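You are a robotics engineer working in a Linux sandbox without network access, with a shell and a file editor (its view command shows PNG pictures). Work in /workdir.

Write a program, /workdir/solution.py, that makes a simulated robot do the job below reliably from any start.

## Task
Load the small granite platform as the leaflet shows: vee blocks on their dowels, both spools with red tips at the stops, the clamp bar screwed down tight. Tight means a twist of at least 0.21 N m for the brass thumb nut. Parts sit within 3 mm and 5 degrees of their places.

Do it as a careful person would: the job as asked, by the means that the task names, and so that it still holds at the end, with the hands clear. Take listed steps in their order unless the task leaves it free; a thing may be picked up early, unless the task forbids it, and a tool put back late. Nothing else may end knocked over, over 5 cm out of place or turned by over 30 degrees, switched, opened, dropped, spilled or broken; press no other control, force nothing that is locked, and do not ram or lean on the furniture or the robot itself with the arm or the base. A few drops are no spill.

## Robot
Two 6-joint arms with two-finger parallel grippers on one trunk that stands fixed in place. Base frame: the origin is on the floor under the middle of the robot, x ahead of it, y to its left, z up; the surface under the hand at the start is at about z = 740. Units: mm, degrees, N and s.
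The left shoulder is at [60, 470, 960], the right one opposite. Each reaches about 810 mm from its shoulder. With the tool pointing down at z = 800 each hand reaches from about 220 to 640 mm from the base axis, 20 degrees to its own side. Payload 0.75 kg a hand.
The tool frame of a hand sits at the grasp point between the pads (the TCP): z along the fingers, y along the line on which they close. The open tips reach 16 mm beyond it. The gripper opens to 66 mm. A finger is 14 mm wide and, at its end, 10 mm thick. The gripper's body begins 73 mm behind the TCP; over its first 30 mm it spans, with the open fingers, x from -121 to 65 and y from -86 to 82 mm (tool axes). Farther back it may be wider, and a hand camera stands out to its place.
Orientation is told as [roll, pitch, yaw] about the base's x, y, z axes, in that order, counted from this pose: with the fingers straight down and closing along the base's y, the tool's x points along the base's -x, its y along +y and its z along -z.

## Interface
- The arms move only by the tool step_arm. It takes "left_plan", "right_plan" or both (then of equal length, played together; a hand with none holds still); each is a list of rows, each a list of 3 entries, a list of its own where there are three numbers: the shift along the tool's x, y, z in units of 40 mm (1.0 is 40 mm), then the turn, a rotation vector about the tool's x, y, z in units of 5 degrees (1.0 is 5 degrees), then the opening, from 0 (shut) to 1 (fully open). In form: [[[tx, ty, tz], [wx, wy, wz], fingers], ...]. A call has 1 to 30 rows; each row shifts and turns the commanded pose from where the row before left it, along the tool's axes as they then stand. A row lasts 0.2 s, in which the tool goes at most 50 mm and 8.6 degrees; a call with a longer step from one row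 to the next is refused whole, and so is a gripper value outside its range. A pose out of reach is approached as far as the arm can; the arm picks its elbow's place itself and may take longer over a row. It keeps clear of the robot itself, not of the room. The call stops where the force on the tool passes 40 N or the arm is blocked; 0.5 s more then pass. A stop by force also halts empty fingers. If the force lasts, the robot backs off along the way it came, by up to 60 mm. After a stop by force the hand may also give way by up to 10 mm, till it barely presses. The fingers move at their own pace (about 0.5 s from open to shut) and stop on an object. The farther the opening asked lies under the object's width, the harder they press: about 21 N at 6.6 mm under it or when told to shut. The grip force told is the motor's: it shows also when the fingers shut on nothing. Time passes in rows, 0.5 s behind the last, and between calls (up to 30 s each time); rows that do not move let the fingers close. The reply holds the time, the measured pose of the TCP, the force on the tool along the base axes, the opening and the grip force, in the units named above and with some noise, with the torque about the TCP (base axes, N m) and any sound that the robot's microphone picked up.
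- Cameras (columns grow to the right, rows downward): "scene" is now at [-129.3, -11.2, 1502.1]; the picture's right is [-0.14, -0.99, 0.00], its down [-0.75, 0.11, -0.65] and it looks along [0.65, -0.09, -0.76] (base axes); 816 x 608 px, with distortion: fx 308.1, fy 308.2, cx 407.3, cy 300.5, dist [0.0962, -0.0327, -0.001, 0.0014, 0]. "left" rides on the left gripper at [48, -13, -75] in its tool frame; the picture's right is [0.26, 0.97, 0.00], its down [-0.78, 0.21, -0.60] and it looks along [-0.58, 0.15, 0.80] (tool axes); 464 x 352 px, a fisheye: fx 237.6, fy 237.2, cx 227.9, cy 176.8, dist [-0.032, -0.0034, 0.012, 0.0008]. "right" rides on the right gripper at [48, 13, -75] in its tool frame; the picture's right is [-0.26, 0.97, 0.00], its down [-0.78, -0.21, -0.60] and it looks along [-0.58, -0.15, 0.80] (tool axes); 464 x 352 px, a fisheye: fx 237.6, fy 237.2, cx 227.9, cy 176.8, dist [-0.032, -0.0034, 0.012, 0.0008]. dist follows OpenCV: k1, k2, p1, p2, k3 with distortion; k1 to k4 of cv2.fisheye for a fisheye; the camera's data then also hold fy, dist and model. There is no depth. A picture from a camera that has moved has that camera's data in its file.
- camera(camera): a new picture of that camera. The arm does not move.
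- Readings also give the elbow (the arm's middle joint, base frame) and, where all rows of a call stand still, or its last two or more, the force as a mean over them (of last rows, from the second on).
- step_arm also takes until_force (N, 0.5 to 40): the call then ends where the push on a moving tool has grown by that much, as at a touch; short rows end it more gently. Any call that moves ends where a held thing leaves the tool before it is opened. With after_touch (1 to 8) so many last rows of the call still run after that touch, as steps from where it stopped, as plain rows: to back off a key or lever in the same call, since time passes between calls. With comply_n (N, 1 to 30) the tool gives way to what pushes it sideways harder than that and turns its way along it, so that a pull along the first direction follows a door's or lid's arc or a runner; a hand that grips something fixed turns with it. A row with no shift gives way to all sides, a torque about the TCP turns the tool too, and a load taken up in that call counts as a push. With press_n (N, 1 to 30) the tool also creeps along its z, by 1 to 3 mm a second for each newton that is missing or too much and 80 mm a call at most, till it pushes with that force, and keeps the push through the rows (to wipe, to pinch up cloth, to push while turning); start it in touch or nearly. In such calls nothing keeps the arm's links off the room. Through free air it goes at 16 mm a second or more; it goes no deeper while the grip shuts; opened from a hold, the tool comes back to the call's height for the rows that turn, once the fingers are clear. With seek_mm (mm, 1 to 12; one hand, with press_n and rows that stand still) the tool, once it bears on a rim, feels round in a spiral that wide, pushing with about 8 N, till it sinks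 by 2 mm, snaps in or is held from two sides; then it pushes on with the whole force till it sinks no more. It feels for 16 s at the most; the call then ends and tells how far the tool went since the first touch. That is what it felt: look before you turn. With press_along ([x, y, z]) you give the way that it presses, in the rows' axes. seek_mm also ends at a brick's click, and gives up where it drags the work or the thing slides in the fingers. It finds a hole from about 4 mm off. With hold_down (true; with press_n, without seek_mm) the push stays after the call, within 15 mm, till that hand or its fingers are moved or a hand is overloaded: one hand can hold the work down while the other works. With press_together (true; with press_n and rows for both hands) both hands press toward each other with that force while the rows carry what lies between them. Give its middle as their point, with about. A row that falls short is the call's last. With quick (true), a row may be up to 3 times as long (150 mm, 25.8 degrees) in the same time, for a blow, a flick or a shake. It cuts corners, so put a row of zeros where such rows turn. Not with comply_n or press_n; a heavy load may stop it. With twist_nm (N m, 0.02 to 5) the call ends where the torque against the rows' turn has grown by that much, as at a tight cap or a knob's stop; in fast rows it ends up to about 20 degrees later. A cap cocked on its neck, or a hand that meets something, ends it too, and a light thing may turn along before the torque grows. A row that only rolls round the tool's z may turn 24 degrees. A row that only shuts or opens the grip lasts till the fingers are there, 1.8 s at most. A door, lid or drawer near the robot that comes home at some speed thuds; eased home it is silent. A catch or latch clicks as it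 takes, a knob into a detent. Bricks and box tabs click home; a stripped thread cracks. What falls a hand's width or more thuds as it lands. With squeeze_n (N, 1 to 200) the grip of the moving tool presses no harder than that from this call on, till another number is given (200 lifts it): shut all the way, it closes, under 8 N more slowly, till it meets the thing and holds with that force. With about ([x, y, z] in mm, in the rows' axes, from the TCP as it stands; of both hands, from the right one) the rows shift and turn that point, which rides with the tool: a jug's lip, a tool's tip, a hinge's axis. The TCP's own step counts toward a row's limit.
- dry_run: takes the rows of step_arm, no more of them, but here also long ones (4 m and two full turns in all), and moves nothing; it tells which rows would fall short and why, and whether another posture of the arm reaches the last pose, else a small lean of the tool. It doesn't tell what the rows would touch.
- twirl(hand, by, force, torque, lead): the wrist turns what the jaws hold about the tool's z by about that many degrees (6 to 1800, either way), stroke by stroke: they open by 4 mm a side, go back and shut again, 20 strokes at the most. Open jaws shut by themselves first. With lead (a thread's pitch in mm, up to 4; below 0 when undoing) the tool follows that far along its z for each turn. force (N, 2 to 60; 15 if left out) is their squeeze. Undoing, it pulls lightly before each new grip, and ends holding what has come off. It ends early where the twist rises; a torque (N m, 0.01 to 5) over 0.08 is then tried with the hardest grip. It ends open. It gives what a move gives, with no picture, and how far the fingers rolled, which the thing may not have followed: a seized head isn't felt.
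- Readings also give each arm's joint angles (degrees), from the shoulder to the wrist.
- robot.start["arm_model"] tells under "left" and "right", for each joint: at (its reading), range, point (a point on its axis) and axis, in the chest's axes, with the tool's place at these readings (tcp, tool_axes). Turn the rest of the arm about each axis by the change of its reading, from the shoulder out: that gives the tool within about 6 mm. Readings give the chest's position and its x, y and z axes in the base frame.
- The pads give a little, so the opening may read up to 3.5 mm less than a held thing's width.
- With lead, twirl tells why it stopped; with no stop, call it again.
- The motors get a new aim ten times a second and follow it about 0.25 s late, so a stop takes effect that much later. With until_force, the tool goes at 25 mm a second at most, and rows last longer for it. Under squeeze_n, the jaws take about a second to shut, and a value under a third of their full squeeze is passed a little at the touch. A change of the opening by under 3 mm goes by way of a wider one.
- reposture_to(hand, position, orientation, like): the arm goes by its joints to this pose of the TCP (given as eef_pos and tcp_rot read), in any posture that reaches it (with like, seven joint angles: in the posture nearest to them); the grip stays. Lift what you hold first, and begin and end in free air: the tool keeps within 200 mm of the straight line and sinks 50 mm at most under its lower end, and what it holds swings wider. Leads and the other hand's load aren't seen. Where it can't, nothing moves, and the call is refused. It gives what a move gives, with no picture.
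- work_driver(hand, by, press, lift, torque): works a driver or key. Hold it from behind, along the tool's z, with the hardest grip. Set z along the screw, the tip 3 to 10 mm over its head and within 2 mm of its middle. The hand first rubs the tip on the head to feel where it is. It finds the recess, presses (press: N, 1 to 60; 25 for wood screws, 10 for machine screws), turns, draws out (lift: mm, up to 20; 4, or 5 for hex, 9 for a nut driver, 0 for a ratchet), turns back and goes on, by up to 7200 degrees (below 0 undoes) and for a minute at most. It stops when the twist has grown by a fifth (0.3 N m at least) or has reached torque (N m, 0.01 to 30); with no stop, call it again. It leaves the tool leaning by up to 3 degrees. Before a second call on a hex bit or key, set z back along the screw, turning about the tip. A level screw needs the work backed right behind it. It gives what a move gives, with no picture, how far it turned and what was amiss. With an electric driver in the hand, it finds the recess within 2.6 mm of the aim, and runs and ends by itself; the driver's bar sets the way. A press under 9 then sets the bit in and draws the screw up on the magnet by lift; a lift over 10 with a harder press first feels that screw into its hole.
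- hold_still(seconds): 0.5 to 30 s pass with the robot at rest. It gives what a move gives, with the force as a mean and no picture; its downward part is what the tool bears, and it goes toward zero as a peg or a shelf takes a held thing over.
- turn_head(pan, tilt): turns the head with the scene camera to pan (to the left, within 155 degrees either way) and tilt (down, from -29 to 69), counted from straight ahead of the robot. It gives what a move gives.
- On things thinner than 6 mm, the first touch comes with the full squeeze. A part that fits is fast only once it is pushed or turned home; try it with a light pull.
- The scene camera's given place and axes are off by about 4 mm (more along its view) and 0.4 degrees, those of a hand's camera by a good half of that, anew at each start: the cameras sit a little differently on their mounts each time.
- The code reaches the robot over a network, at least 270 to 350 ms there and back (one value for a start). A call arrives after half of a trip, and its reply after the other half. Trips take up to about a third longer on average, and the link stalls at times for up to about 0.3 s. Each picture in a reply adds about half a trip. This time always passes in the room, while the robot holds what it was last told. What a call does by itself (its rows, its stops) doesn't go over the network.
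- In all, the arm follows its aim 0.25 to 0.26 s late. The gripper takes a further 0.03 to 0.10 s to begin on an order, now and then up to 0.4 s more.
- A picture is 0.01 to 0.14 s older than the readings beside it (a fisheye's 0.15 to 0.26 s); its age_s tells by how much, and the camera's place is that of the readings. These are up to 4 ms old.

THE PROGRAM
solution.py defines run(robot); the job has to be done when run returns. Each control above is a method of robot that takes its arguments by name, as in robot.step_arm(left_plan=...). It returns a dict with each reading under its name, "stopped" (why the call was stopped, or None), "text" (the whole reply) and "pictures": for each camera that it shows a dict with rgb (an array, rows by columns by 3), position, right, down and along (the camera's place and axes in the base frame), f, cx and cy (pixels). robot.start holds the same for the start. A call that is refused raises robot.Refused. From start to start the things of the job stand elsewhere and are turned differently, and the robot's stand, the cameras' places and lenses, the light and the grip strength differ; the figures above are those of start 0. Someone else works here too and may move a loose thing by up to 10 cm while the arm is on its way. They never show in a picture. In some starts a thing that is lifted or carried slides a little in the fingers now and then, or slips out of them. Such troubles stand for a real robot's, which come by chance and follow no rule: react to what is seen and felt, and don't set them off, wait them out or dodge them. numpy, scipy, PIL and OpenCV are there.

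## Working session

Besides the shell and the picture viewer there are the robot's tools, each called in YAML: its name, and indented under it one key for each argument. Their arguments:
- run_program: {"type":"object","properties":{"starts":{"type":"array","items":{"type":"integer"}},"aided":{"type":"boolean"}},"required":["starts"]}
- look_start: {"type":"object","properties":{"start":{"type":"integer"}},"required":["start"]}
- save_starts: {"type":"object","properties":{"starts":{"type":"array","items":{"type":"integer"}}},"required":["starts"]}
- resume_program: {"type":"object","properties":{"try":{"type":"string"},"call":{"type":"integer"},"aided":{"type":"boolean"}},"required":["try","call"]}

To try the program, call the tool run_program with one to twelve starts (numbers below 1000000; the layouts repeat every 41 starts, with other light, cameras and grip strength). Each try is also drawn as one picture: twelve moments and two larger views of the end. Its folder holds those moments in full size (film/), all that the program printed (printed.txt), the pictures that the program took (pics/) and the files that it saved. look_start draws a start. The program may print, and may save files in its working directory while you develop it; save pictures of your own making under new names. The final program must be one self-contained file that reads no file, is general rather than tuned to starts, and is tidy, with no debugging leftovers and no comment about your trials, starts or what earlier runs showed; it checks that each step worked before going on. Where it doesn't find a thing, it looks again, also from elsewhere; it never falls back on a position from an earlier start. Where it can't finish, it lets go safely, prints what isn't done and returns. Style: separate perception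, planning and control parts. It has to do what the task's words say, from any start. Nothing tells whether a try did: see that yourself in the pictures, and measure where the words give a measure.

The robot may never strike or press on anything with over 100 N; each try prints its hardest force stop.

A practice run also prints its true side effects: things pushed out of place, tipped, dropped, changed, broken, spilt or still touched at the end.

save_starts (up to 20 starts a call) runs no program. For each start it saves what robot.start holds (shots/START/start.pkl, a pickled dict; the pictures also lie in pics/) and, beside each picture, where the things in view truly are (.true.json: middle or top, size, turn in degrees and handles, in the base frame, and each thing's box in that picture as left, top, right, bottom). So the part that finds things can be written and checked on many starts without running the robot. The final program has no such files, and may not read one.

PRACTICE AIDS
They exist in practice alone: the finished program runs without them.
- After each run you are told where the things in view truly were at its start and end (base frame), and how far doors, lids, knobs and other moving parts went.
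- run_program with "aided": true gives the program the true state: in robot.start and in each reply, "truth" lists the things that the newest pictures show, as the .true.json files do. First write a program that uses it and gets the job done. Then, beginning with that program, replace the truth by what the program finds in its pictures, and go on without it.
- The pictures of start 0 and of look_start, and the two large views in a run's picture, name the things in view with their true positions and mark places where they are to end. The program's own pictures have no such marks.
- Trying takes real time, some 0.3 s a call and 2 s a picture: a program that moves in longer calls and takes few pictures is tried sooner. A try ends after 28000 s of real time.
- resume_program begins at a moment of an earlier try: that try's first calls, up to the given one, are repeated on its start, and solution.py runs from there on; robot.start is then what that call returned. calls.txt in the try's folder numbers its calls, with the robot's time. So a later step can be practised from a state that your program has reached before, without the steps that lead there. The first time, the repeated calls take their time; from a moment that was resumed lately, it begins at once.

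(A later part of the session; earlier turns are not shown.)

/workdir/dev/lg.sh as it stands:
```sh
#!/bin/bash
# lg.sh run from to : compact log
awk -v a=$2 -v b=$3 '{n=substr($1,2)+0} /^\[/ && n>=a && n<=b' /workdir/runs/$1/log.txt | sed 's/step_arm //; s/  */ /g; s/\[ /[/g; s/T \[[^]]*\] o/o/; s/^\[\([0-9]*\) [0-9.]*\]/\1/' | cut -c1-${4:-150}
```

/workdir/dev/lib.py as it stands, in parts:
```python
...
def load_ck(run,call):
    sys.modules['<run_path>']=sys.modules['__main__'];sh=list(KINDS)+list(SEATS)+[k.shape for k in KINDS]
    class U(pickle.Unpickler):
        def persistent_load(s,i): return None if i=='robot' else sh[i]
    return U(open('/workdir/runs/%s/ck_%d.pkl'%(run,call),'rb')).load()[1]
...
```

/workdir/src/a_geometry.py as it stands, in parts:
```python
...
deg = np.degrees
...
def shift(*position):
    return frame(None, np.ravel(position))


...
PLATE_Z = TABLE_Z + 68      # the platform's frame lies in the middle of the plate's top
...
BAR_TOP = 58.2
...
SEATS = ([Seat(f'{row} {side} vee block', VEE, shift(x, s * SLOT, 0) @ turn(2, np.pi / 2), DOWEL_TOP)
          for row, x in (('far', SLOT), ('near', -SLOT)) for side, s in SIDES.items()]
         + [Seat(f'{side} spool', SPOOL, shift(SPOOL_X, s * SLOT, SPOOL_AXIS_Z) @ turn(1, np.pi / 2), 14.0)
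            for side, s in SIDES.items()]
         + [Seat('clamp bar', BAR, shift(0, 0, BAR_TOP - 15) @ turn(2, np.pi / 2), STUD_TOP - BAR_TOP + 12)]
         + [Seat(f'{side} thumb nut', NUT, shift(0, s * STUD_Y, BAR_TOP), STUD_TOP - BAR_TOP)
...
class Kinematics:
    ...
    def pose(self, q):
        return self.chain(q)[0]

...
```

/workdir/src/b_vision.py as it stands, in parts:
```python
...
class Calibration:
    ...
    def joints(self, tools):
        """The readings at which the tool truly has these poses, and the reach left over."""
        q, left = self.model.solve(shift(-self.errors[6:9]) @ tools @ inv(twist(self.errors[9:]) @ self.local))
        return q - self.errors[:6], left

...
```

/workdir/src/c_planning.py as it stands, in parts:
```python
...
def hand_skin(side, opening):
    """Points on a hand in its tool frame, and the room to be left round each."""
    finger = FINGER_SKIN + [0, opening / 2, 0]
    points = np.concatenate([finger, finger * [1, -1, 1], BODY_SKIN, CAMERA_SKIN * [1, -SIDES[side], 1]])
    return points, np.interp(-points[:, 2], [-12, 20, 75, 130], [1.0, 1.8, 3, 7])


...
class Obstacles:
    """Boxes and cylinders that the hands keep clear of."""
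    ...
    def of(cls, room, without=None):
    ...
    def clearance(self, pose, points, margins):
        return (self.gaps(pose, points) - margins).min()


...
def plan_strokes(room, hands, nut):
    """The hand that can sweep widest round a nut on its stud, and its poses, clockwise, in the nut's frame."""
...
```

```bash
cd /workdir; python3 - <<'EOF'
exec(open('/workdir/dev/lib.py').read())
for run,ck in (('027_start24',669),('027_start22',636),('027_start23',564),('027_start20',456)):
    job=load_ck(run,ck);room=job.room
    for seat in SEATS[-2:]:
        nut=room.seated[seat];hand,sweep=plan_strokes(room,job.hands,nut)
        st=shift(nut.pose[0,3],nut.pose[1,3],PLATE_Z+BAR_TOP);T=st@sweep;q,left=hand.calibration.joints(T)
        ob=Obstacles.of(room,without=nut)
        print(run,seat.name,hand.side,len(sweep),'tilt',round(deg(np.arccos(-T[0,2,2]))),'left',left.round(),'head',deg(np.arctan2(T[:,1,2],T[:,0,2])).round()[[0,-1]],'clear',np.round([ob.clearance(t,*hand_skin(hand.side,40)) for t in T],1),np.round([ob.clearance(shift(0,0,-4)@t,*hand_skin(hand.side,40)) for t in T],1))
EOF
```

```text
027_start24 left thumb nut left 7 tilt 45 left [25. 38. 49. 58. 66. 71. 75.] head [  6. -30.] clear [4.4 4.4 4.4 4.4 4.4 4.4 4.4] [0.4 0.4 0.4 0.4 0.4 0.4 0.4]
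027_start24 right thumb nut right 8 tilt 30 left [65. 62. 58. 53. 47. 39. 30. 21.] head [ 24. -18.] clear [5. 5. 5. 5. 5. 5. 5. 5.] [1. 1. 1. 1. 1. 1. 1. 1.]
027_start22 left thumb nut left 9 tilt 35 left [89. 85. 80. 74. 66. 57. 47. 36. 24.] head [-42. -90.] clear [6.  5.9 6.1 6.7 7.5 8.2 8.9 9.4 9.7] [3.4 3.2 3.5 4.4 5.5 6.5 7.2 7.8 8.2]
027_start22 right thumb nut right 6 tilt 45 left [62. 58. 52. 44. 34. 23.] head [30. -0.] clear [4.4 4.4 4.4 4.4 4.4 4.4] [0.4 0.4 0.4 0.4 0.4 0.4]
027_start23 left thumb nut left 9 tilt 40 left [89. 86. 81. 75. 66. 57. 46. 34. 21.] head [-42. -90.] clear [5.7 5.7 6.  6.8 7.6 8.3 8.9 9.3 9.6] [3.1 3.1 3.6 4.7 5.7 6.6 7.4 7.9 8.1]
027_start23 right thumb nut right 8 tilt 40 left [75. 72. 67. 61. 53. 43. 32. 20.] head [ 30. -12.] clear [4.6 4.6 4.6 4.6 4.6 4.6 4.6 4.6] [0.6 0.6 0.6 0.6 0.6 0.6 0.6 0.6]
027_start20 left thumb nut left 23 tilt 0 left [27. 27. 27. 27. 27. 27. 26. 26. 26. 25. 25. 25. 24. 24. 23. 23. 23. 22. 22. 21. 21. 21. 20.] head [0. 0.] clear [ 7.9  8.5  9.3 10.  10.6 11.  10.6 10.   9.3  8.6  7.9  7.3  7.   7.   7.   7.   7.   7.   7.   7.   7.   7.   7. ] [4.5 5.6 6.6 7.5 8.3 8.8 8.3 7.5 6.6 5.6 4.6 3.6 3.  3.  3.  3.  3.  3.  3.  3.  3.  3.  3. ]
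027_start20 right thumb nut right 12 tilt 20 left [83. 81. 78. 74. 69. 64. 57. 51. 44. 36. 29. 21.] head [ 30. -36.] clear [5.8 5.5 5.5 5.5 5.5 5.5 5.5 5.5 5.5 5.5 5.5 5.5] [2.3 1.5 1.5 1.5 1.5 1.5 1.5 1.5 1.5 1.5 1.5 1.5]
```

```bash
cd /workdir; dev/lg.sh 027_start21 70 226 140 | grep -v -e stock -e CHECK -e ' \. ' -e held -e lower -e gripped | head -60; echo; dev/lg.sh 027_start24 20 176 140 | grep -v -e stock -e CHECK -e ' \. ' -e held -e lower -e gripped | head -60
```

```text
70 seat far left vee block 0.97 137 141 [0.2 -0.1 -0. ] [-0.2 0. 0.1] [0.2 0.1 0.3] True
70 filled far left vee block
73 found vee block 0.96 95 [424.3 124.5 755. ] [422.3 125.5 755.2] [0. -0. 1. 740.2]
73 found vee block 0.86 78 [551.8 149.8 755. ] [550.9 150.5 754.6] [-0. -0. 1. 739.6]
73 found vee block 0.84 97 [346.2 207.6 755. ] [346.8 207.8 754.8] [0. 0. 1. 739.8]
73 leg vee block left 0 0 None 3.6
76 pick vee block 20 share 0.89 158 [-0.2 -0.1 -0.3] [0.3 0.1 0.1] [0.1 0.1 0.3]
78 pick vee block 0 share 1.0 199 [-0.3 0.3 -0.3] [0.1 0.2 -0. ] [0.1 0.1 0.2]
96 found vee block 0.93 115 [323.4 74.8 755. ] [322.7 74.4 755.8] [-0. 0. 1. 740.8]
96 found vee block 0.82 67 [423.3 129.9 755. ] [422.1 127.5 756.2] [0. 0. 1. 741.2]
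96 leg vee block right 6 345 far right vee block 2.0
99 pick vee block 20 share 0.97 172 [-0.4 -0.5 0.7] [-0.1 0.1 -0. ] [0.1 0.2 0.3]
101 pick vee block 0 share 0.0 0 [0. 0. -0.] [0. 0. 0.] [2. 2. 2.]
101 SETBACK the vee block is not where it was
106 survey [('vee block', [280.0, 146.0, 755.0], 1), ('vee block', [422.0, 126.0, 755.0], 1), ('vee block', [550.0, 153.0, 755.0], 1), ('spo
108 seat far left vee block 0.99 85 86 [0.4 0.2 -0.2] [0.5 -0.3 0.5] [0.5 0.3 0.6] True
111 found vee block 0.94 76 [422.1 125.4 755. ] [421.4 125.4 755.2] [-0. -0. 1. 740.2]
111 found vee block 0.81 85 [283.9 144.7 755. ] [282. 144.9 755. ] [0. 0. 1. 740.]
111 found vee block 0.98 63 [550.6 151.9 755. ] [549.1 151. 754.9] [0. 0.8 0.6 745.9]
111 leg vee block left 0 0 None 3.2
114 pick vee block 20 share 1.0 177 [1. 0.6 -0.2] [-0.4 -0.4 -0.2] [0.1 0.1 0.3]
116 pick vee block 0 share 0.98 195 [-0.2 0.2 -0.2] [-0.3 0.1 0.1] [0. 0.1 0.2]
133 found vee block 1.0 134 [322.6 101.8 755. ] [322.8 100.3 756.4] [0. -0. 1. 741.4]
133 found vee block 1.0 77 [421.7 129.6 755. ] [421.6 127.2 756. ] [0. -0. 1. 741.]
133 leg vee block right 0 25 far right vee block 1.5
138 pick vee block 20 share 0.95 144 [-0.1 -1.8 0.5] [-1.3 -0.3 0.2] [0.1 0.1 0.5]
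140 pick vee block 0 share 0.9 140 [0.7 0.7 2.6] [1.3 0.1 -0.1] [0.1 0.1 0.4]
151 line up [-1.4 -0.3 -0.8] [0.1 0. -0.2]
153 line up [-1.8 -0.4 -1.7] [-0.2 0.2 -0.1]
155 line up [-0.8 1. -0.8] [-0.2 0.1 0.3]
157 line up [-1. 0.4 -0.3] [-0. 0.2 -0.1]
160 seen [-0.7 1.9 17.8] [-0.1 -0.6 0.1] [-6.8 -6.8 7.4]
162 seen [-1. 1.4 17.6] [0.1 -0.6 0. ] [-9.6 -8.7 7.7]
164 seen [0.1 1.4 17.4] [-0.1 -0.8 0.1] [-8.3 -8.7 10.3]
167 line up [-1.9 -0.8 -1.5] [-0. 0.3 -0.5]
169 line up [-1.1 1.6 -0.7] [-0.1 -0.1 -0.1]
171 line up [-0.1 1.8 -2. ] [-0.4 0.2 0.4]
173 line up [-0.2 0.1 2.3] [0.3 0.1 -0.3]
176 seen [-1.6 0.4 17.5] [-0.1 -0.3 0. ] [-9.9 -10.5 7.6]
178 seen [-0.4 1.4 17.6] [-0.1 -0.4 0.3] [-6.9 -7.8 7.8]
180 seen [-0.8 0.5 17.7] [-0.1 -0.5 -0. ] [-9.6 -10.7 9.4]
183 line up [-1.4 0.7 0.8] [0.2 -0.1 -0.2]
185 line up [-0.4 0.9 0.3] [0.3 -0.1 -0.2]
188 seen [-0.5 0.5 17.6] [-0. -0. 0.2] [-8.9 -9.5 6.5]
190 seen [0.8 1.8 17.6] [0. -0.5 0.2] [-9.9 -9.8 8. ]
192 seen [-0.4 0.8 17.7] [0.2 -0.3 0.2] [-10.7 -10.6 9. ]
195 line up [0.1 2.5 3.6] [0.2 0.2 -0.1]
197 line up [-0.6 -0. -0.3] [-0.3 0.2 0.1]
200 seen [-0.7 0.1 17.7] [0. -0.2 0.2] [-8. -6.8 8.1]
202 seen [1. 0.5 17.6] [-0.1 -0.5 0.1] [-8.3 -10. 8.9]
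204 seen [-0.5 0.1 17.6] [-0.2 -0.4 0.1] [-5.9 -5.1 11. ]
207 line up [0.1 -0.3 -0.9] [0. -0.3 0. ]
210 seen [-0.8 -0.2 17.6] [-0.2 -0. -0.1] [-10. -12.2 7.8]
212 seen [-0.2 0.4 17.6] [-0.1 -0.3 0.1] [-9.5 -10.6 9.8]
214 seen [0.4 0.1 17.8] [0. -0.6 0.1] [-10.3 -11.3 11.1]
217 line up [0.7 1. 2.6] [-0.1 -0.1 -0.3]
220 seen [0.1 -0. 8.9] [-0.2 -0.7 -0. ] [-4.2 -7.8 0.9]
226 seat far right vee block 1.0 106 106 [-0.1 -0.2 1.5] [-0.1 1.3 0.4] [0.1 0.1 0.5] True
226 filled far right vee block

20 found thumb nut 0.99 71 [540.5 -230. 748.5] [540.6 -230.5 747.8] [0. 0. 1. 739.3]
20 found thumb nut 1.0 13 [490.2 -7.4 748.5] [488.9 -6. 748.6] [-0. -0. 1. 740.1]
23 found vee block 0.87 94 [404.3 97.7 755. ] [402.8 94.7 755.6] [0. -0. 1. 740.6]
23 found vee block 0.73 49 [403.4 270.9 755. ] [403.6 271.6 754.3] [-0. 0. 1. 739.3]
23 found vee block 0.7 31 [547.8 373.5 755. ] [548.5 373.3 754.7] [0. -0. 1. 739.7]
23 found vee block 0.98 63 [474. 188.1 755. ] [474.5 188.8 754.4] [-0. 0. 1. 739.4]
25 leg vee block left 0 310 None 10.4
28 pick vee block 20 share 0.94 186 [1.6 2.7 -2. ] [0.7 2.4 0.5] [0.2 0.1 0.2]
30 pick vee block 0 share 0.9 208 [-0.2 0.1 0.6] [0.1 0.7 -0.3] [0.2 0. 0.1]
48 leg vee block right 6 305 far left vee block 5.7
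51 pick vee block 20 share 0.83 151 [-1.2 0.1 1.1] [0.4 5.5 -0.1] [0.3 0.1 0.1]
53 pick vee block 0 share 0.78 164 [-0.4 0.1 0.1] [0.4 0.2 0.6] [0.2 0.1 0.1]
61 line up [-0.7 -0.8 -1.1] [-0.4 -0.4 1. ]
64 seen [1.5 0.5 11.3] [3.7 -4.8 -1.6] [-6.1 -6.4 3. ]
66 seen [0.5 0.4 10. ] [4.2 -5.2 -0.5] [2.2 1.9 7.3]
68 seen [1.4 0.7 9. ] [4.1 -3.9 -0.4] [-2.6 -4.3 4. ]
70 seen [1.3 0.6 8.5] [4.3 -3.3 -0.3] [-3.6 -4.3 6.6]
76 seat far left vee block 0.9 91 101 [1. 0.7 -0.7] [0.3 0.4 0.3] [0.4 0.2 0.2] True
76 filled far left vee block
79 found vee block 0.94 99 [548.9 373. 755. ] [549.1 372.7 754. ] [-0. -0. 1. 739.]
79 leg vee block left 0 0 None 8.5
82 pick vee block 20 share 0.88 159 [-1.9 -0.1 -1.6] [0.7 -0.2 -0.4] [0.1 0.1 0.3]
84 pick vee block 0 share 0.9 174 [-0.1 0.1 0.3] [-0.1 0.2 -0.2] [0. 0.1 0.2]
103 found vee block 0.99 139 [392.3 179.3 755. ] [393.5 181. 753.4] [-0. 0. 1. 738.4]
103 found vee block 0.87 66 [404.6 271.1 755. ] [405. 272.7 753.9] [-0. -0. 1. 738.9]
103 found vee block 0.86 67 [476. 189.8 755. ] [476.2 189.6 754. ] [-0. 0. 1. 739.]
103 leg vee block right 1 310 far right vee block 6.4
106 pick vee block 20 share 0.0 0 [0. 0. 0.] [-0. -0. 0.] [4. 4. 3.]
106 SETBACK the vee block is not where it was
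111 survey [('vee block', [392.0, 95.0, 755.0], 1), ('vee block', [477.0, 191.0, 755.0], 1), ('vee block', [405.0, 273.0, 755.0], 1), ('spoo
113 seat far left vee block 0.79 41 52 [0. 0.1 -0. ] [0. -0.1 -0.5] [1. 1. 1.] True
115 found thumb nut 0.99 71 [539.9 -230.3 748.5] [540. -230.8 747.9] [0. 0. 1. 739.4]
115 found thumb nut 1.0 19 [488.7 -7.1 748.5] [488.2 -6.6 748.5] [-0. -0. 1. 740.]
118 found vee block 0.93 105 [391.1 94.9 755. ] [391.4 95.1 754.2] [-0. 0. 1. 739.2]
118 found vee block 0.97 76 [406.7 274.1 755. ] [406. 273.4 754.7] [0. -0. 1. 739.7]
118 leg vee block left 0 0 None 7.1
121 pick vee block 20 share 0.94 163 [-0. 0.7 -0.1] [-0.2 0. -0. ] [0.1 0.1 0.3]
123 pick vee block 0 share 0.94 180 [-0.2 -0. -0.3] [0. 0.2 0. ] [0.1 0.1 0.2]
143 found vee block 0.95 84 [403.5 270.2 755. ] [404.1 272.5 754. ] [-0. -0. 1. 739.]
143 found vee block 0.91 117 [389.8 154.3 755. ] [391.3 156.7 752.6] [-0. -0. 1. 737.6]
143 found vee block 0.87 67 [474.1 187. 755. ] [475.6 189.7 753.7] [-0. 0. 1. 738.7]
143 leg vee block right 1 300 far right vee block 6.9
148 pick vee block 20 share 0.9 155 [0.9 -0.7 -0.8] [-1.2 2. 0.6] [0.2 0.2 0.2]
150 pick vee block 0 share 0.89 162 [-0.4 -0.1 0.5] [-0.4 0.5 0.5] [0.2 0.1 0.1]
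160 line up [0.5 0.6 0.1] [0.3 -1.3 0.6]
163 seen [-2.7 0.4 13.6] [0.1 0.8 0.1] [-8.2 -7.5 5.4]
165 seen [0.8 -0.3 11.8] [-0.7 0.8 0.3] [-8.4 -9.6 5. ]
167 seen [0.8 -0.4 7.8] [-0.4 -1.2 0.4] [-8.5 -9.1 4.5]
173 seat far right vee block 0.95 137 144 [1. -0.2 -0.6] [-0.1 4. -0.1] [0.3 0.1 0.2] False
176 seat far right vee block 0.98 62 63 [1.5 0.8 -1.5] [0.1 -0.6 -0.6] [0.6 0.3 0.6] True
176 filled far right vee block
```

```bash
cd /workdir; wc -l src/*.py; cat dev/build.sh; cat dev/guard.py; cat dev/trace.py; cat dev/full.py; cat dev/ed.py; cat dev/res.py
```

```text
   462 src/a_geometry.py
   597 src/b_vision.py
   454 src/c_planning.py
   219 src/d_control.py
   373 src/e_skills.py
   323 src/f_job.py
  2428 total
#!/bin/bash
# build.sh [extra files...]: concatenates src/*.py, extras and the watchdog into solution.py
cd /workdir; cat src/*.py "$@" dev/guard.py > solution.py; python3 -m py_compile solution.py && echo built $(wc -l < solution.py) lines


import os as _os, sys as _sys, threading as _threading, time as _time, traceback as _traceback
_plain_run = run


def run(robot):
    def _bite():
        print('WATCHDOG', flush=True)
        for f in _sys._current_frames().values():
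            print(''.join(_traceback.format_stack(f)[-6:]), flush=True)
        _os._exit(3)
    dog = _threading.Timer(globals().get('LIMIT', 900), _bite)
    dog.daemon = True
    dog.start()
    t0 = _time.time()
    try:
        _plain_run(robot)
    finally:
        dog.cancel()
        print('real', round(_time.time() - t0), 'cpu', round(_time.process_time()), flush=True)

import pickle as _pickle, sys as _sys2, types as _types, io as _io
np.set_printoptions(precision=1,suppress=True,linewidth=220)
_L=[None,0,None]
_log=open('log.txt','w')
def note(*w):
    print('[%d %s]'%(_L[1],_L[0].readings.get('clock') if _L[0] else ''),*w,file=_log,flush=True)
def say(*w):
    note(*w);print('[%d %s]'%(_L[1],_L[0].readings.get('clock') if _L[0] else ''),*w,flush=True)
_call=Link.call
def _counted(self,name,**a):
    _L[0]=self;_L[1]+=1
    r=_call(self,name,**a)
    if name=='camera':
        Image.fromarray(np.asarray(r['pictures'][a['camera']]['rgb'])[...,:3]).save('c%04d_%s.jpg'%(_L[1],a['camera']),quality=92)
    else:
        for s in SIDES:
            if s+'_plan' in a or a.get('hand')==s:
                note('      .',name,s,len(a.get(s+'_plan',())),np.array(r[s+'_eef_pos']),'F',np.array(r[s+'_ft_force']),'T',np.array(r[s+'_ft_torque'])*10,'o',r[s+'_opening'],r[s+'_grasp_force'],r['stopped'] or '',r.get('sound') or '')
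    return r
from PIL import Image
Link.call=_counted
def _shared():
    return list(KINDS)+list(SEATS)+[k.shape for k in KINDS]
def _module():
    m=_types.ModuleType(__name__);m.__dict__.update(globals());_sys2.modules[__name__]=m
def checkpoint(state,tag=''):
    _module();link=_L[0];sh=_shared()
    class P(_pickle.Pickler):
        def persistent_id(s,o):
            if o is link.robot: return 'robot'
            for i,x in enumerate(sh):
                if o is x: return i
    pics=link.readings.pop('pictures',None)
    with open('ck_%d.pkl'%_L[1],'wb') as f: P(f).dump((link,state))
    note('CHECKPOINT',tag)
def restore(robot,run,call):
    _module();sh=_shared()
    class U(_pickle.Unpickler):
        def persistent_load(s,i): return robot if i=='robot' else sh[i]
    link,state=U(open('/workdir/runs/%s/ck_%d.pkl'%(run,call),'rb')).load()
    _L[0],_L[1]=link,call
    link.readings.update(robot.start)
    return state

LIMIT=4500
_step=Job.step
def _traced(self):
    checkpoint(self,'step');return _step(self)
Job.step=_traced
_fill,_tighten=Job.fill,Job.tighten
def _f(self,seat): _fill(self,seat);say('filled',seat.name)
def _t(self,seat): _tighten(self,seat);say("tight" if seat in self.tight else "snug",seat.name)
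Job.fill,Job.tighten=_f,_t
MOST_SETBACKS=6
_call2=Link.call
_T={}
def _truthful(self,name,**a):
    r=_call2(self,name,**a);t=r.get('truth')
    if t is not None:
        t=t.get('things',t) if isinstance(t,dict) else t
        for x in t:
            key=str({k:v for k,v in x.items() if k not in('box','size','foot_top_z')})
            if _T.get(key,-9)<_L[1]-40: note('        TRUE',key.replace('.0','').replace("'",''))
            _T[key]=_L[1]
        self.readings.pop('truth',None);_T['last']=t
    return r
Link.call=_truthful
def sub(f,a,b):
    f='/workdir/src/'+f;s=open(f).read();assert a in s,(f,a);open(f,'w').write(s.replace(a,b))
def cut(f,a,b,new):
    """replace from marker a up to (not including) marker b (None: the end)"""
    f='/workdir/src/'+f;s=open(f).read();i=s.index(a);j=len(s) if b is None else s.index(b,i+1);open(f,'w').write(s[:i]+new+s[j:])
G,V,P,C,S,J='a_geometry.py','b_vision.py','c_planning.py','d_control.py','e_skills.py','f_job.py'

def go_on(robot,run,call):
    job=restore(robot,run,call)
    for k,v in dict(ready=True,upset=set(),setbacks=0,headway=0,snug=set(job.tight)).items():
        if not hasattr(job,k): setattr(job,k,v)
    job.setbacks=0
    return job
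```

```bash
cd /workdir; cat src/e_skills.py
```

```text
def get_ready(hand):
    """Park an empty hand and find how its camera sits on it."""
    first = Picture(hand.link.robot.start['pictures'][hand.side])
    told = inv(first.pose) @ hand.start_pose
    hand.free_move(hand.parking, 34)
    mounts = [find_mount(picture, picture.pose @ told, hand.opening) for picture in (first, hand.link.picture(hand.side))]
    mounts = [mount for mount in mounts if mount is not None] or [told]
    hand.calibration = Calibration(hand.model, told, np.mean(mounts, axis=0))


def look_at(hand, point, distance, heading=None, tilt=0.0):
    """Take a picture of a point; None if there is no place to see it from."""
    tool = plan_view(hand, Obstacles.of(hand.room), point, distance, heading, tilt)
    if tool is None:
        return None
    hand.fingers = FULL_OPENING
    hand.travel(hand.joints(tool))
    return hand.look()


def calibrate(hand):
    middle = hand.room.platform[:3, 3]
    outward = np.arctan2(*(middle - hand.model.shoulder)[1::-1])
    for distance, swing, tilt in ((270, -35, 30), (260, 40, 40), (230, 0, 10)):
        sight = look_at(hand, middle, distance, outward + rad(swing), rad(tilt))
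        found = sight is not None and sight.locate_hand()
        note('calibrate', hand.side, found, deg(hand.calibration.errors[:6]), hand.calibration.errors[6:12])
    if not hand.calibration.views:
        raise Setback(f'the {hand.side} hand does not see the platform')


def width_fits(hand, width):
    return width - 5.5 < hand.opening < width + 3


def pick(hand, leg):
    """Grip a part and lift it."""
    part, kind, width = leg.part, leg.part.kind, leg.part.kind.widths[leg.grip]
    twin = inv(part.pose) @ leg.pose_at(leg.start)
    grip = twin @ kind.grips[leg.grip]
    hand.travel(hand.joints(backed_off(part.pose @ grip, 45)))
    hand.set_fingers(width + 2 * leg.start.gap)
    lean = 6 if part.awkward else 1
    for distance, spread in ((20, [4, 4, 2.5 + lean / 2, lean, lean, 4]), (0, [2, 2, 2, 0.7 * lean, 0.7 * lean, 2])):
        fit = hand.look().measure(part, spread)
        moved = offset(fit.pose, part.pose)
        note('pick', kind.name, distance, 'share', round(fit.share, 2), fit.count, moved[:3], deg(moved[3:]), fit.doubt[:3])
        if fit.share < kind.least_share or fit.count < 20:
            raise Setback(f'the {kind.name} is not where it was')
        part.pose = fit.pose
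        hand.settle(backed_off(part.pose @ grip, distance), 2.0 if distance else 1.3)
    hand.held = inv(hand.tool) @ part.pose @ twin
    hand.held = shift(0, -carry(hand.held @ kind.grips[leg.grip], PAD)[1], 0) @ hand.held
    hand.gripped = hand.held
    hand.close_on(width)
    note('gripped', hand.opening, 'of', width, hand.reading('grasp_force'))
    if not width_fits(hand, width):
        raise Setback(f'the grip on the {kind.name} is not as planned')
    hand.part = part
    hand.room.loose.remove(part)
    hand.free_move(hand.joints(shift(0, 0, leg.start.rise) @ hand.tool), 6)
    check_hold(hand)
    hand.gripped = hand.held


def check_hold(hand):
    """See how the part sits in the fingers; gives the picture."""
    sight = hand.look()
    held, slid = sight.measure_held(hand.part.kind, hand.gripped) if hand.opening > 8 else (None, True)
    if held is None:
        raise Setback(f'the {hand.part.kind.name} is not in the fingers')
    moved = untwist(shift(-PAD) @ held @ inv(hand.held) @ shift(PAD))
    note('  held', hand.opening, 'SLID' * slid, 'moved', moved[:3], deg(moved[3:]), 'F', hand.reading('ft_force'))
    hand.held, hand.gripped = held, held if slid else hand.gripped
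    return sight


def locate_held(hand, lasting):
    """The held part's pose in the room, measured against the platform."""
    sight = check_hold(hand)
    if not sight.locate_hand(lasting):
        note('  platform not seen')
    return sight.tool @ hand.held


def draw_back(hand):
    """Move the fingers back and up, as far as the arm allows."""
    tools = np.array([backed_off(hand.tool, distance) for distance in (2, 5, 10, 18, 30, 45)])
    q, left = hand.calibration.joints(tools)
    if ((left > 3) & (hand.model.leeway(q) > rad(-1))).all():
        hand.play(list(q))
    else:
        hand.follow(raised(hand.calibration, hand.q, hand.tool[2, 3] + 40), 8)


def let_go(hand, gap):
    """Open the fingers, draw back, and put the part on the list of loose ones."""
    part = hand.part
    part.pose, part.seen_closely, hand.part = hand.tool @ hand.held, True, None
    hand.room.loose.append(part)
    hand.relax()
    hand.set_fingers(hand.opening + 1 + 2 * gap)
    draw_back(hand)
    return part


def lay_down(hand, pose, seen=True):
    """Set the held part down on a level face; with `seen` false it is not known how it sits in the fingers."""
    hand.travel(hand.joints(shift(0, 0, 22) @ pose @ inv(hand.held)))
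    if seen:
        sight = check_hold(hand)
        if Part(hand.part.kind, pose).on_platform:
            sight.locate_hand()
        hand.settle(shift(0, 0, 8) @ pose @ inv(hand.held), 2.5)
    tool = pose @ inv(hand.held)
    hand.take_stock()
    for z in np.arange(2 if seen else 17, -14, -3):
        hand.glide([shift(0, 0, z + 1.5) @ tool, shift(0, 0, z) @ tool])
        note('  lower', z, round(hand.tool[2, 3] - tool[2, 3], 1), hand.reading('ft_force'))
        if hand.tool[2, 3] - tool[2, 3] > z + 3.5:
            break
    return let_go(hand, 6.5)


def drag(hand, part, tool, move):
    """Draw a part along with the shut fingertips on its top."""
    grip = inv(part.pose) @ tool
    hand.travel(hand.joints(backed_off(tool, 45)))
    fit = hand.look().measure(part, [4, 4, 3, 3, 3, 4])
    if fit.share > part.kind.least_share:
        tool = shift(carry(fit.pose @ grip, TIP) - carry(tool, TIP)) @ tool
    hand.set_fingers(0)
    hand.settle(backed_off(tool, 10), 2.0)
    hand.take_stock()
    way = [shift(0, 0, z) @ tool for z in (4, 1, -1, -2, -2)]
    way += between(way[-1], shift(move) @ way[-1], int(norm(move) / 3))
    stopped = hand.glide(way, pushes=[DOWN * min(k, 4) for k in range(len(way))])
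    part.pose = shift(move) @ part.pose
    hand.relax()
    draw_back(hand)
    if stopped:
        raise Setback(f'the {hand.side} hand met something: {stopped}')


def come_free(hand):
    """After a setback: draw back from whatever the hand is at, and lay down what it holds."""
    if hand.opening < 8:
        hand.part = None
    if hand.part is None:
        if Obstacles.of(hand.room).clearance(hand.tool, *hand.skin()) < 15:
            hand.relax()
            hand.set_fingers(max(hand.fingers, hand.opening + 8))
            draw_back(hand)
        return
    hand.follow(raised(hand.calibration, hand.q, hand.tool[2, 3] + 30), 6)
    held = hand.look().measure_held(hand.part.kind, hand.gripped)[0]
    if held is not None:
        hand.held = hand.gripped = held
    lay_down(hand, plan_lay_down(hand), held is not None)


def line_up(hand, aim, tolerance, reach):
    """Bring the held part to a pose in free air, by sight; its points up to `reach` from its middle count."""
    for _ in range(5):
        hand.nudge(aim @ inv(hand.held), hand.held[:3, 3])
        off = offset(locate_held(hand, True), aim)
        note('  line up', off[:3], deg(off[3:]))
        if norm(off[:2]) + 0.5 * reach * abs(off[5]) < tolerance and abs(off[2]) + reach * norm(off[3:5]) < 3.5:
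            break


def seen_off(hand, pose):
    """How far the held part is from a pose, by sight, while it may be touching something."""
    local = hand.calibration.local
    off = offset(locate_held(hand, False), pose)
    hand.calibration.local = local
    note('  seen', off[:3], deg(off[3:]), hand.reading('ft_force'))
    return off


DOWN = -UP
NUDGES = [(0, 0)] * 2 + [(1.5, 0), (-1.5, 0), (0, 1.5), (0, -1.5), (0, 0)]


def wiggle(hand, tool, radius, force):
    """Two turns round a pose and back to it, pushing down lightly."""
    shares = np.r_[np.linspace(0.4, 1, 5), np.ones(10), 0.5, 0]
    hand.glide([shift(level(k * np.pi / 4) * radius * share) @ tool for k, share in enumerate(shares)], keenness=25,
               pushes=[DOWN * force * min(1, (k + 1) / 3) for k in range(len(shares))])


def thread_on(hand, pose, rise, reach):
    """Work the held part's holes, `reach` from its middle, over pins that end `rise` above its seat.

    Gives the tool's pose at the seat. A part that has one hole on its pin is not lifted, for it would wedge.
    """
    force = 2.0 if reach > 50 else 4.0
    for x, y in NUDGES:
        aim = shift(x, y, 0) @ pose
        check_room(hand, pose)
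        line_up(hand, shift(0, 0, rise + 6) @ aim, 1.3, reach)
        hand.take_stock()
        tool, height = aim @ inv(hand.held), rise - 1.5
        hand.glide([shift(0, 0, rise + z) @ tool for z in (4, 2, 0.5, -1)])
        high = rise
        for attempt, radius in enumerate((1.3, 2.0, 2.6, 1.6, 2.2, 3.0, 1.6, 3.0)):
            wiggle(hand, shift(0, 0, height) @ tool, 1.0 if high < rise - 2.2 else radius, force)
            off = seen_off(hand, aim)
            low, high = off[2] + np.array([-1, 1]) * abs(reach * np.cross(off[3:], pose[:3, 0])[2])
            if reach == 0 and norm(off[3:5]) > rad(8):
                break
            if high < rise - 3.5 and norm(off[:2]) < 3:
                return tool
            if low > rise - 6 and high > rise - 2.2 and (attempt > 1 or norm(off[:2]) > 3.5):
                break
            height -= 2 if high < rise - 2.2 else np.clip(low - rise + 2, 0, 2)
            tool = shift(*(-0.5 * off[:2]), 0) @ turned_about(tool, turn(2, -0.5 * off[5] * (reach > 0)), pose[:3, 3])
        else:
            break
        hand.glide([shift(0, 0, z) @ tool for z in np.linspace(min(off[2], rise) + 2, rise + 8, 4)])
    raise Setback(f'the {hand.part.kind.name} does not go on')


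def check_room(hand, pose):
    """Make sure that the hand has room when the part, as it now sits in the fingers, is at a pose."""
    if Obstacles.of(hand.room).gaps(pose @ inv(hand.held), hand_skin(hand.side, hand.opening + 4)[0]).min() < 0:
        raise Setback(f'the {hand.part.kind.name} has slid too far in the fingers')


def bring_over(hand, pose, height):
    """Carry the held part to a height above a pose on the platform."""
    hand.travel(hand.joints(shift(0, 0, height) @ pose @ inv(hand.held)))
    locate_held(hand, True)
    check_room(hand, pose)


def seat_on_pins(hand, seat, pose):
    """Set a vee block on its dowels or the bar on its studs."""
    bring_over(hand, pose, seat.rise + 18)
    tool = thread_on(hand, pose, seat.rise, 22 if seat.kind is VEE else STUD_Y)
    for height in np.arange(seat.rise - 12, 0, -10):
        wiggle(hand, shift(0, 0, height) @ tool, 0.6, 3)
    hand.glide([shift(0, 0, z) @ tool for z in (1, 0, 0)], pushes=[DOWN * force for force in (3, 2, 1)])
    return let_go(hand, 3.5)


def seat_spool(hand, seat, pose):
    """Lay a spool in its vee blocks and slide it up to the stop."""
    ahead, across = hand.room.platform[:3, :2].T
    short = shift(-4 * ahead) @ pose
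    bring_over(hand, short, seat.rise + 15)
    line_up(hand, shift(0, 0, 7) @ short, 1.8, 50)
    hand.take_stock()
    tool = pose @ inv(hand.held)
    hand.glide([shift(-4 * ahead) @ shift(0, 0, z) @ tool for z in (5, 3, 1.5, 0.5, 0)])
    tool = shift(-0.7 * (seen_off(hand, pose)[:3] @ across) * across) @ tool
    for force in (2, 4, 7):
        hand.glide([shift(x * ahead) @ tool for x in (-2, -1, 0, 1, 1)],
                   pushes=[(ahead * force + DOWN * 0.5) * share for share in (0, 0.3, 0.6, 1, 1)])
        if seen_off(hand, pose)[:3] @ ahead > -0.7:
            break
    return let_go(hand, 3.5)


def start_nut(hand, seat, pose):
    """Set a nut on its stud and give it a first turn before letting go."""
    bring_over(hand, pose, seat.rise + 18)
    tool = shift(0, 0, THREAD_START) @ thread_on(hand, pose, seat.rise, 0)
    tools = plan_first_turn(hand, tool, pose[:3, 3])
    hand.glide(tools, pushes=[DOWN * 3] * len(tools))
    off = seen_off(hand, pose)
    if off[2] > THREAD_START + 2.5 or norm(off[:2]) > 2.2:
        raise Setback('the nut has not caught on its stud')
    return let_go(hand, 4.5)


def nut_height(hand, nut, seat):
    """How far a nut on its stud is above the bar, by sight."""
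    sight = hand.look()
    sight.locate_hand(False)
    height = nut.pose[2, 3] - seat[2, 3]
    fit = sight.measure(nut, [0.7, 0.7, 2.5, 0.3, 0.3, 0.3], [shift(0, 0, height + dz) @ seat for dz in (0, -3, 3)])
    off = offset(fit.pose, seat)
    note('  nut', round(fit.share, 2), fit.count, off[:3], 'expected', round(height, 1))
    if fit.share < 0.4 or norm(off[:2]) > 3:
        raise Setback('the nut is not on its stud')
    nut.pose = shift(0, 0, off[2]) @ seat
    return off[2]


TIGHT = 0.21    # N m


def stroke(hand, tools, skip, push):
    """Grip the nut, sweep, let go and sweep back; tells whether the nut held the hand up with a twist of `TIGHT`."""
    hand.settle(tools[0], 2.2)
    hand.take_stock()
    goals = [hand.joints(tool) for tool in tools]
    order = list(range(skip, len(goals) - 1, skip)) + [len(goals) - 1]
    rows = hand.finger_rows(0) + [row for k in order for row in hand.rows_to(goals[k], push=DOWN * push, stride=2.5)]
    rows += hand.finger_rows(NUT_OPENING)
    rows += [row for k in list(range(len(goals) - 4, 0, -3)) + [0] for row in hand.rows_to(goals[k], stride=2.8)]
    if not hand.send(rows, quick=True, twist_nm=TIGHT):
        return False
    gripping = width_fits(hand, 30)
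    hand.fingers = 0.0 if gripping else NUT_OPENING
    open_round_nut(hand)
    sweep_to(hand, tools, 0)
    return gripping


def open_round_nut(hand):
    hand.relax()
    hand.set_fingers(NUT_OPENING)


def sweep_to(hand, tools, goal):
    """Go along a sweep, with open fingers, to the pose with the number `goal`."""
    here = int(np.argmax([np.trace(tool[:3, :3].T @ hand.tool[:3, :3]) for tool in tools]))
    hand.glide([tools[k] for k in np.linspace(here, goal, abs(goal - here) + 1).round().astype(int)])


def wring(hand, nut, tools):
    """Tighten a nut that is down on the bar with short hard strokes; gives the greatest twist that was read."""
    obstacles, points = Obstacles.of(hand.room, without=nut), hand_skin(hand.side, NUT_OPENING)
    span = min(6, len(tools) - 1)
    first = (len(tools) - 1 - span) // 2
    depth = next((d for d in (4, 3, 2, 1) if all(obstacles.clearance(shift(0, 0, -d) @ tool, *points) > 0
                                                 for tool in tools[first:first + span + 1])), 0)
    sweep_to(hand, tools, first)
    twists = []
    for share in (0, 0.5, 1, 0.25, 0.75, 0, 0.5, 0.25):
        start, *ends = [turned_about(shift(0, 0, -depth) @ tools[first], turn(2, -STROKE_STEP * steps), nut.pose[:3, 3])
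                        for steps in share * (span - 4) + np.array([0, 2, 4])]
        hand.follow(hand.joints(start), 20)
        hand.settle(start, 2.0)
        hand.take_stock()
        rows = hand.finger_rows(0) + [row for end in ends for row in hand.rows_to(hand.joints(end), stride=3)]
        hand.send(rows, quick=True)
        twists.append(hand.reading('ft_torque')[2])
        note('  wring', depth, share, round(twists[-1], 2), hand.opening)
        open_round_nut(hand)
    sweep_to(hand, tools, 0)
    return max(twists)


def screw_down(hand, nut, sweep, firmly):
    """Turn a nut down its stud, stroke by stroke, until it is on the bar; with `firmly`, until it is tight."""
    seat = shift(nut.pose[0, 3], nut.pose[1, 3], PLATE_Z + BAR_TOP)
    feed = PITCH * STROKE_STEP / (2 * np.pi) * np.arange(len(sweep))
    hand.travel(hand.joints(backed_off(nut.pose @ sweep[0], 45)))
    hand.set_fingers(NUT_OPENING)
    hand.look().locate_hand()
    hand.settle(backed_off(nut.pose @ sweep[0], 18), 2.5)
    stops = 0
    for count in range(int(18 / feed[-1])):
        if count % 3 == 0:
            nut_height(hand, nut, seat)
        height = max(nut.pose[2, 3] - seat[2, 3], 0)
        tools = [shift(0, 0, max(height - down, 0)) @ seat @ grip for down, grip in zip(feed, sweep)]
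        if not stroke(hand, tools, 1 if height < 1.5 else 2, 2.0 * (count < 2 and not firmly)):
            nut.pose = shift(0, 0, max(height - feed[-1], 0)) @ seat
            continue
        note('stroke', count, 'stopped', round(height, 1))
        if nut_height(hand, nut, seat) < 2 and (not firmly or wring(hand, nut, tools) > TIGHT and stroke(hand, tools, 1, 0)):
            draw_back(hand)
            return
        stops += 1
        if stops > 2:
            break
    raise Setback('the nut does not get tight')
```

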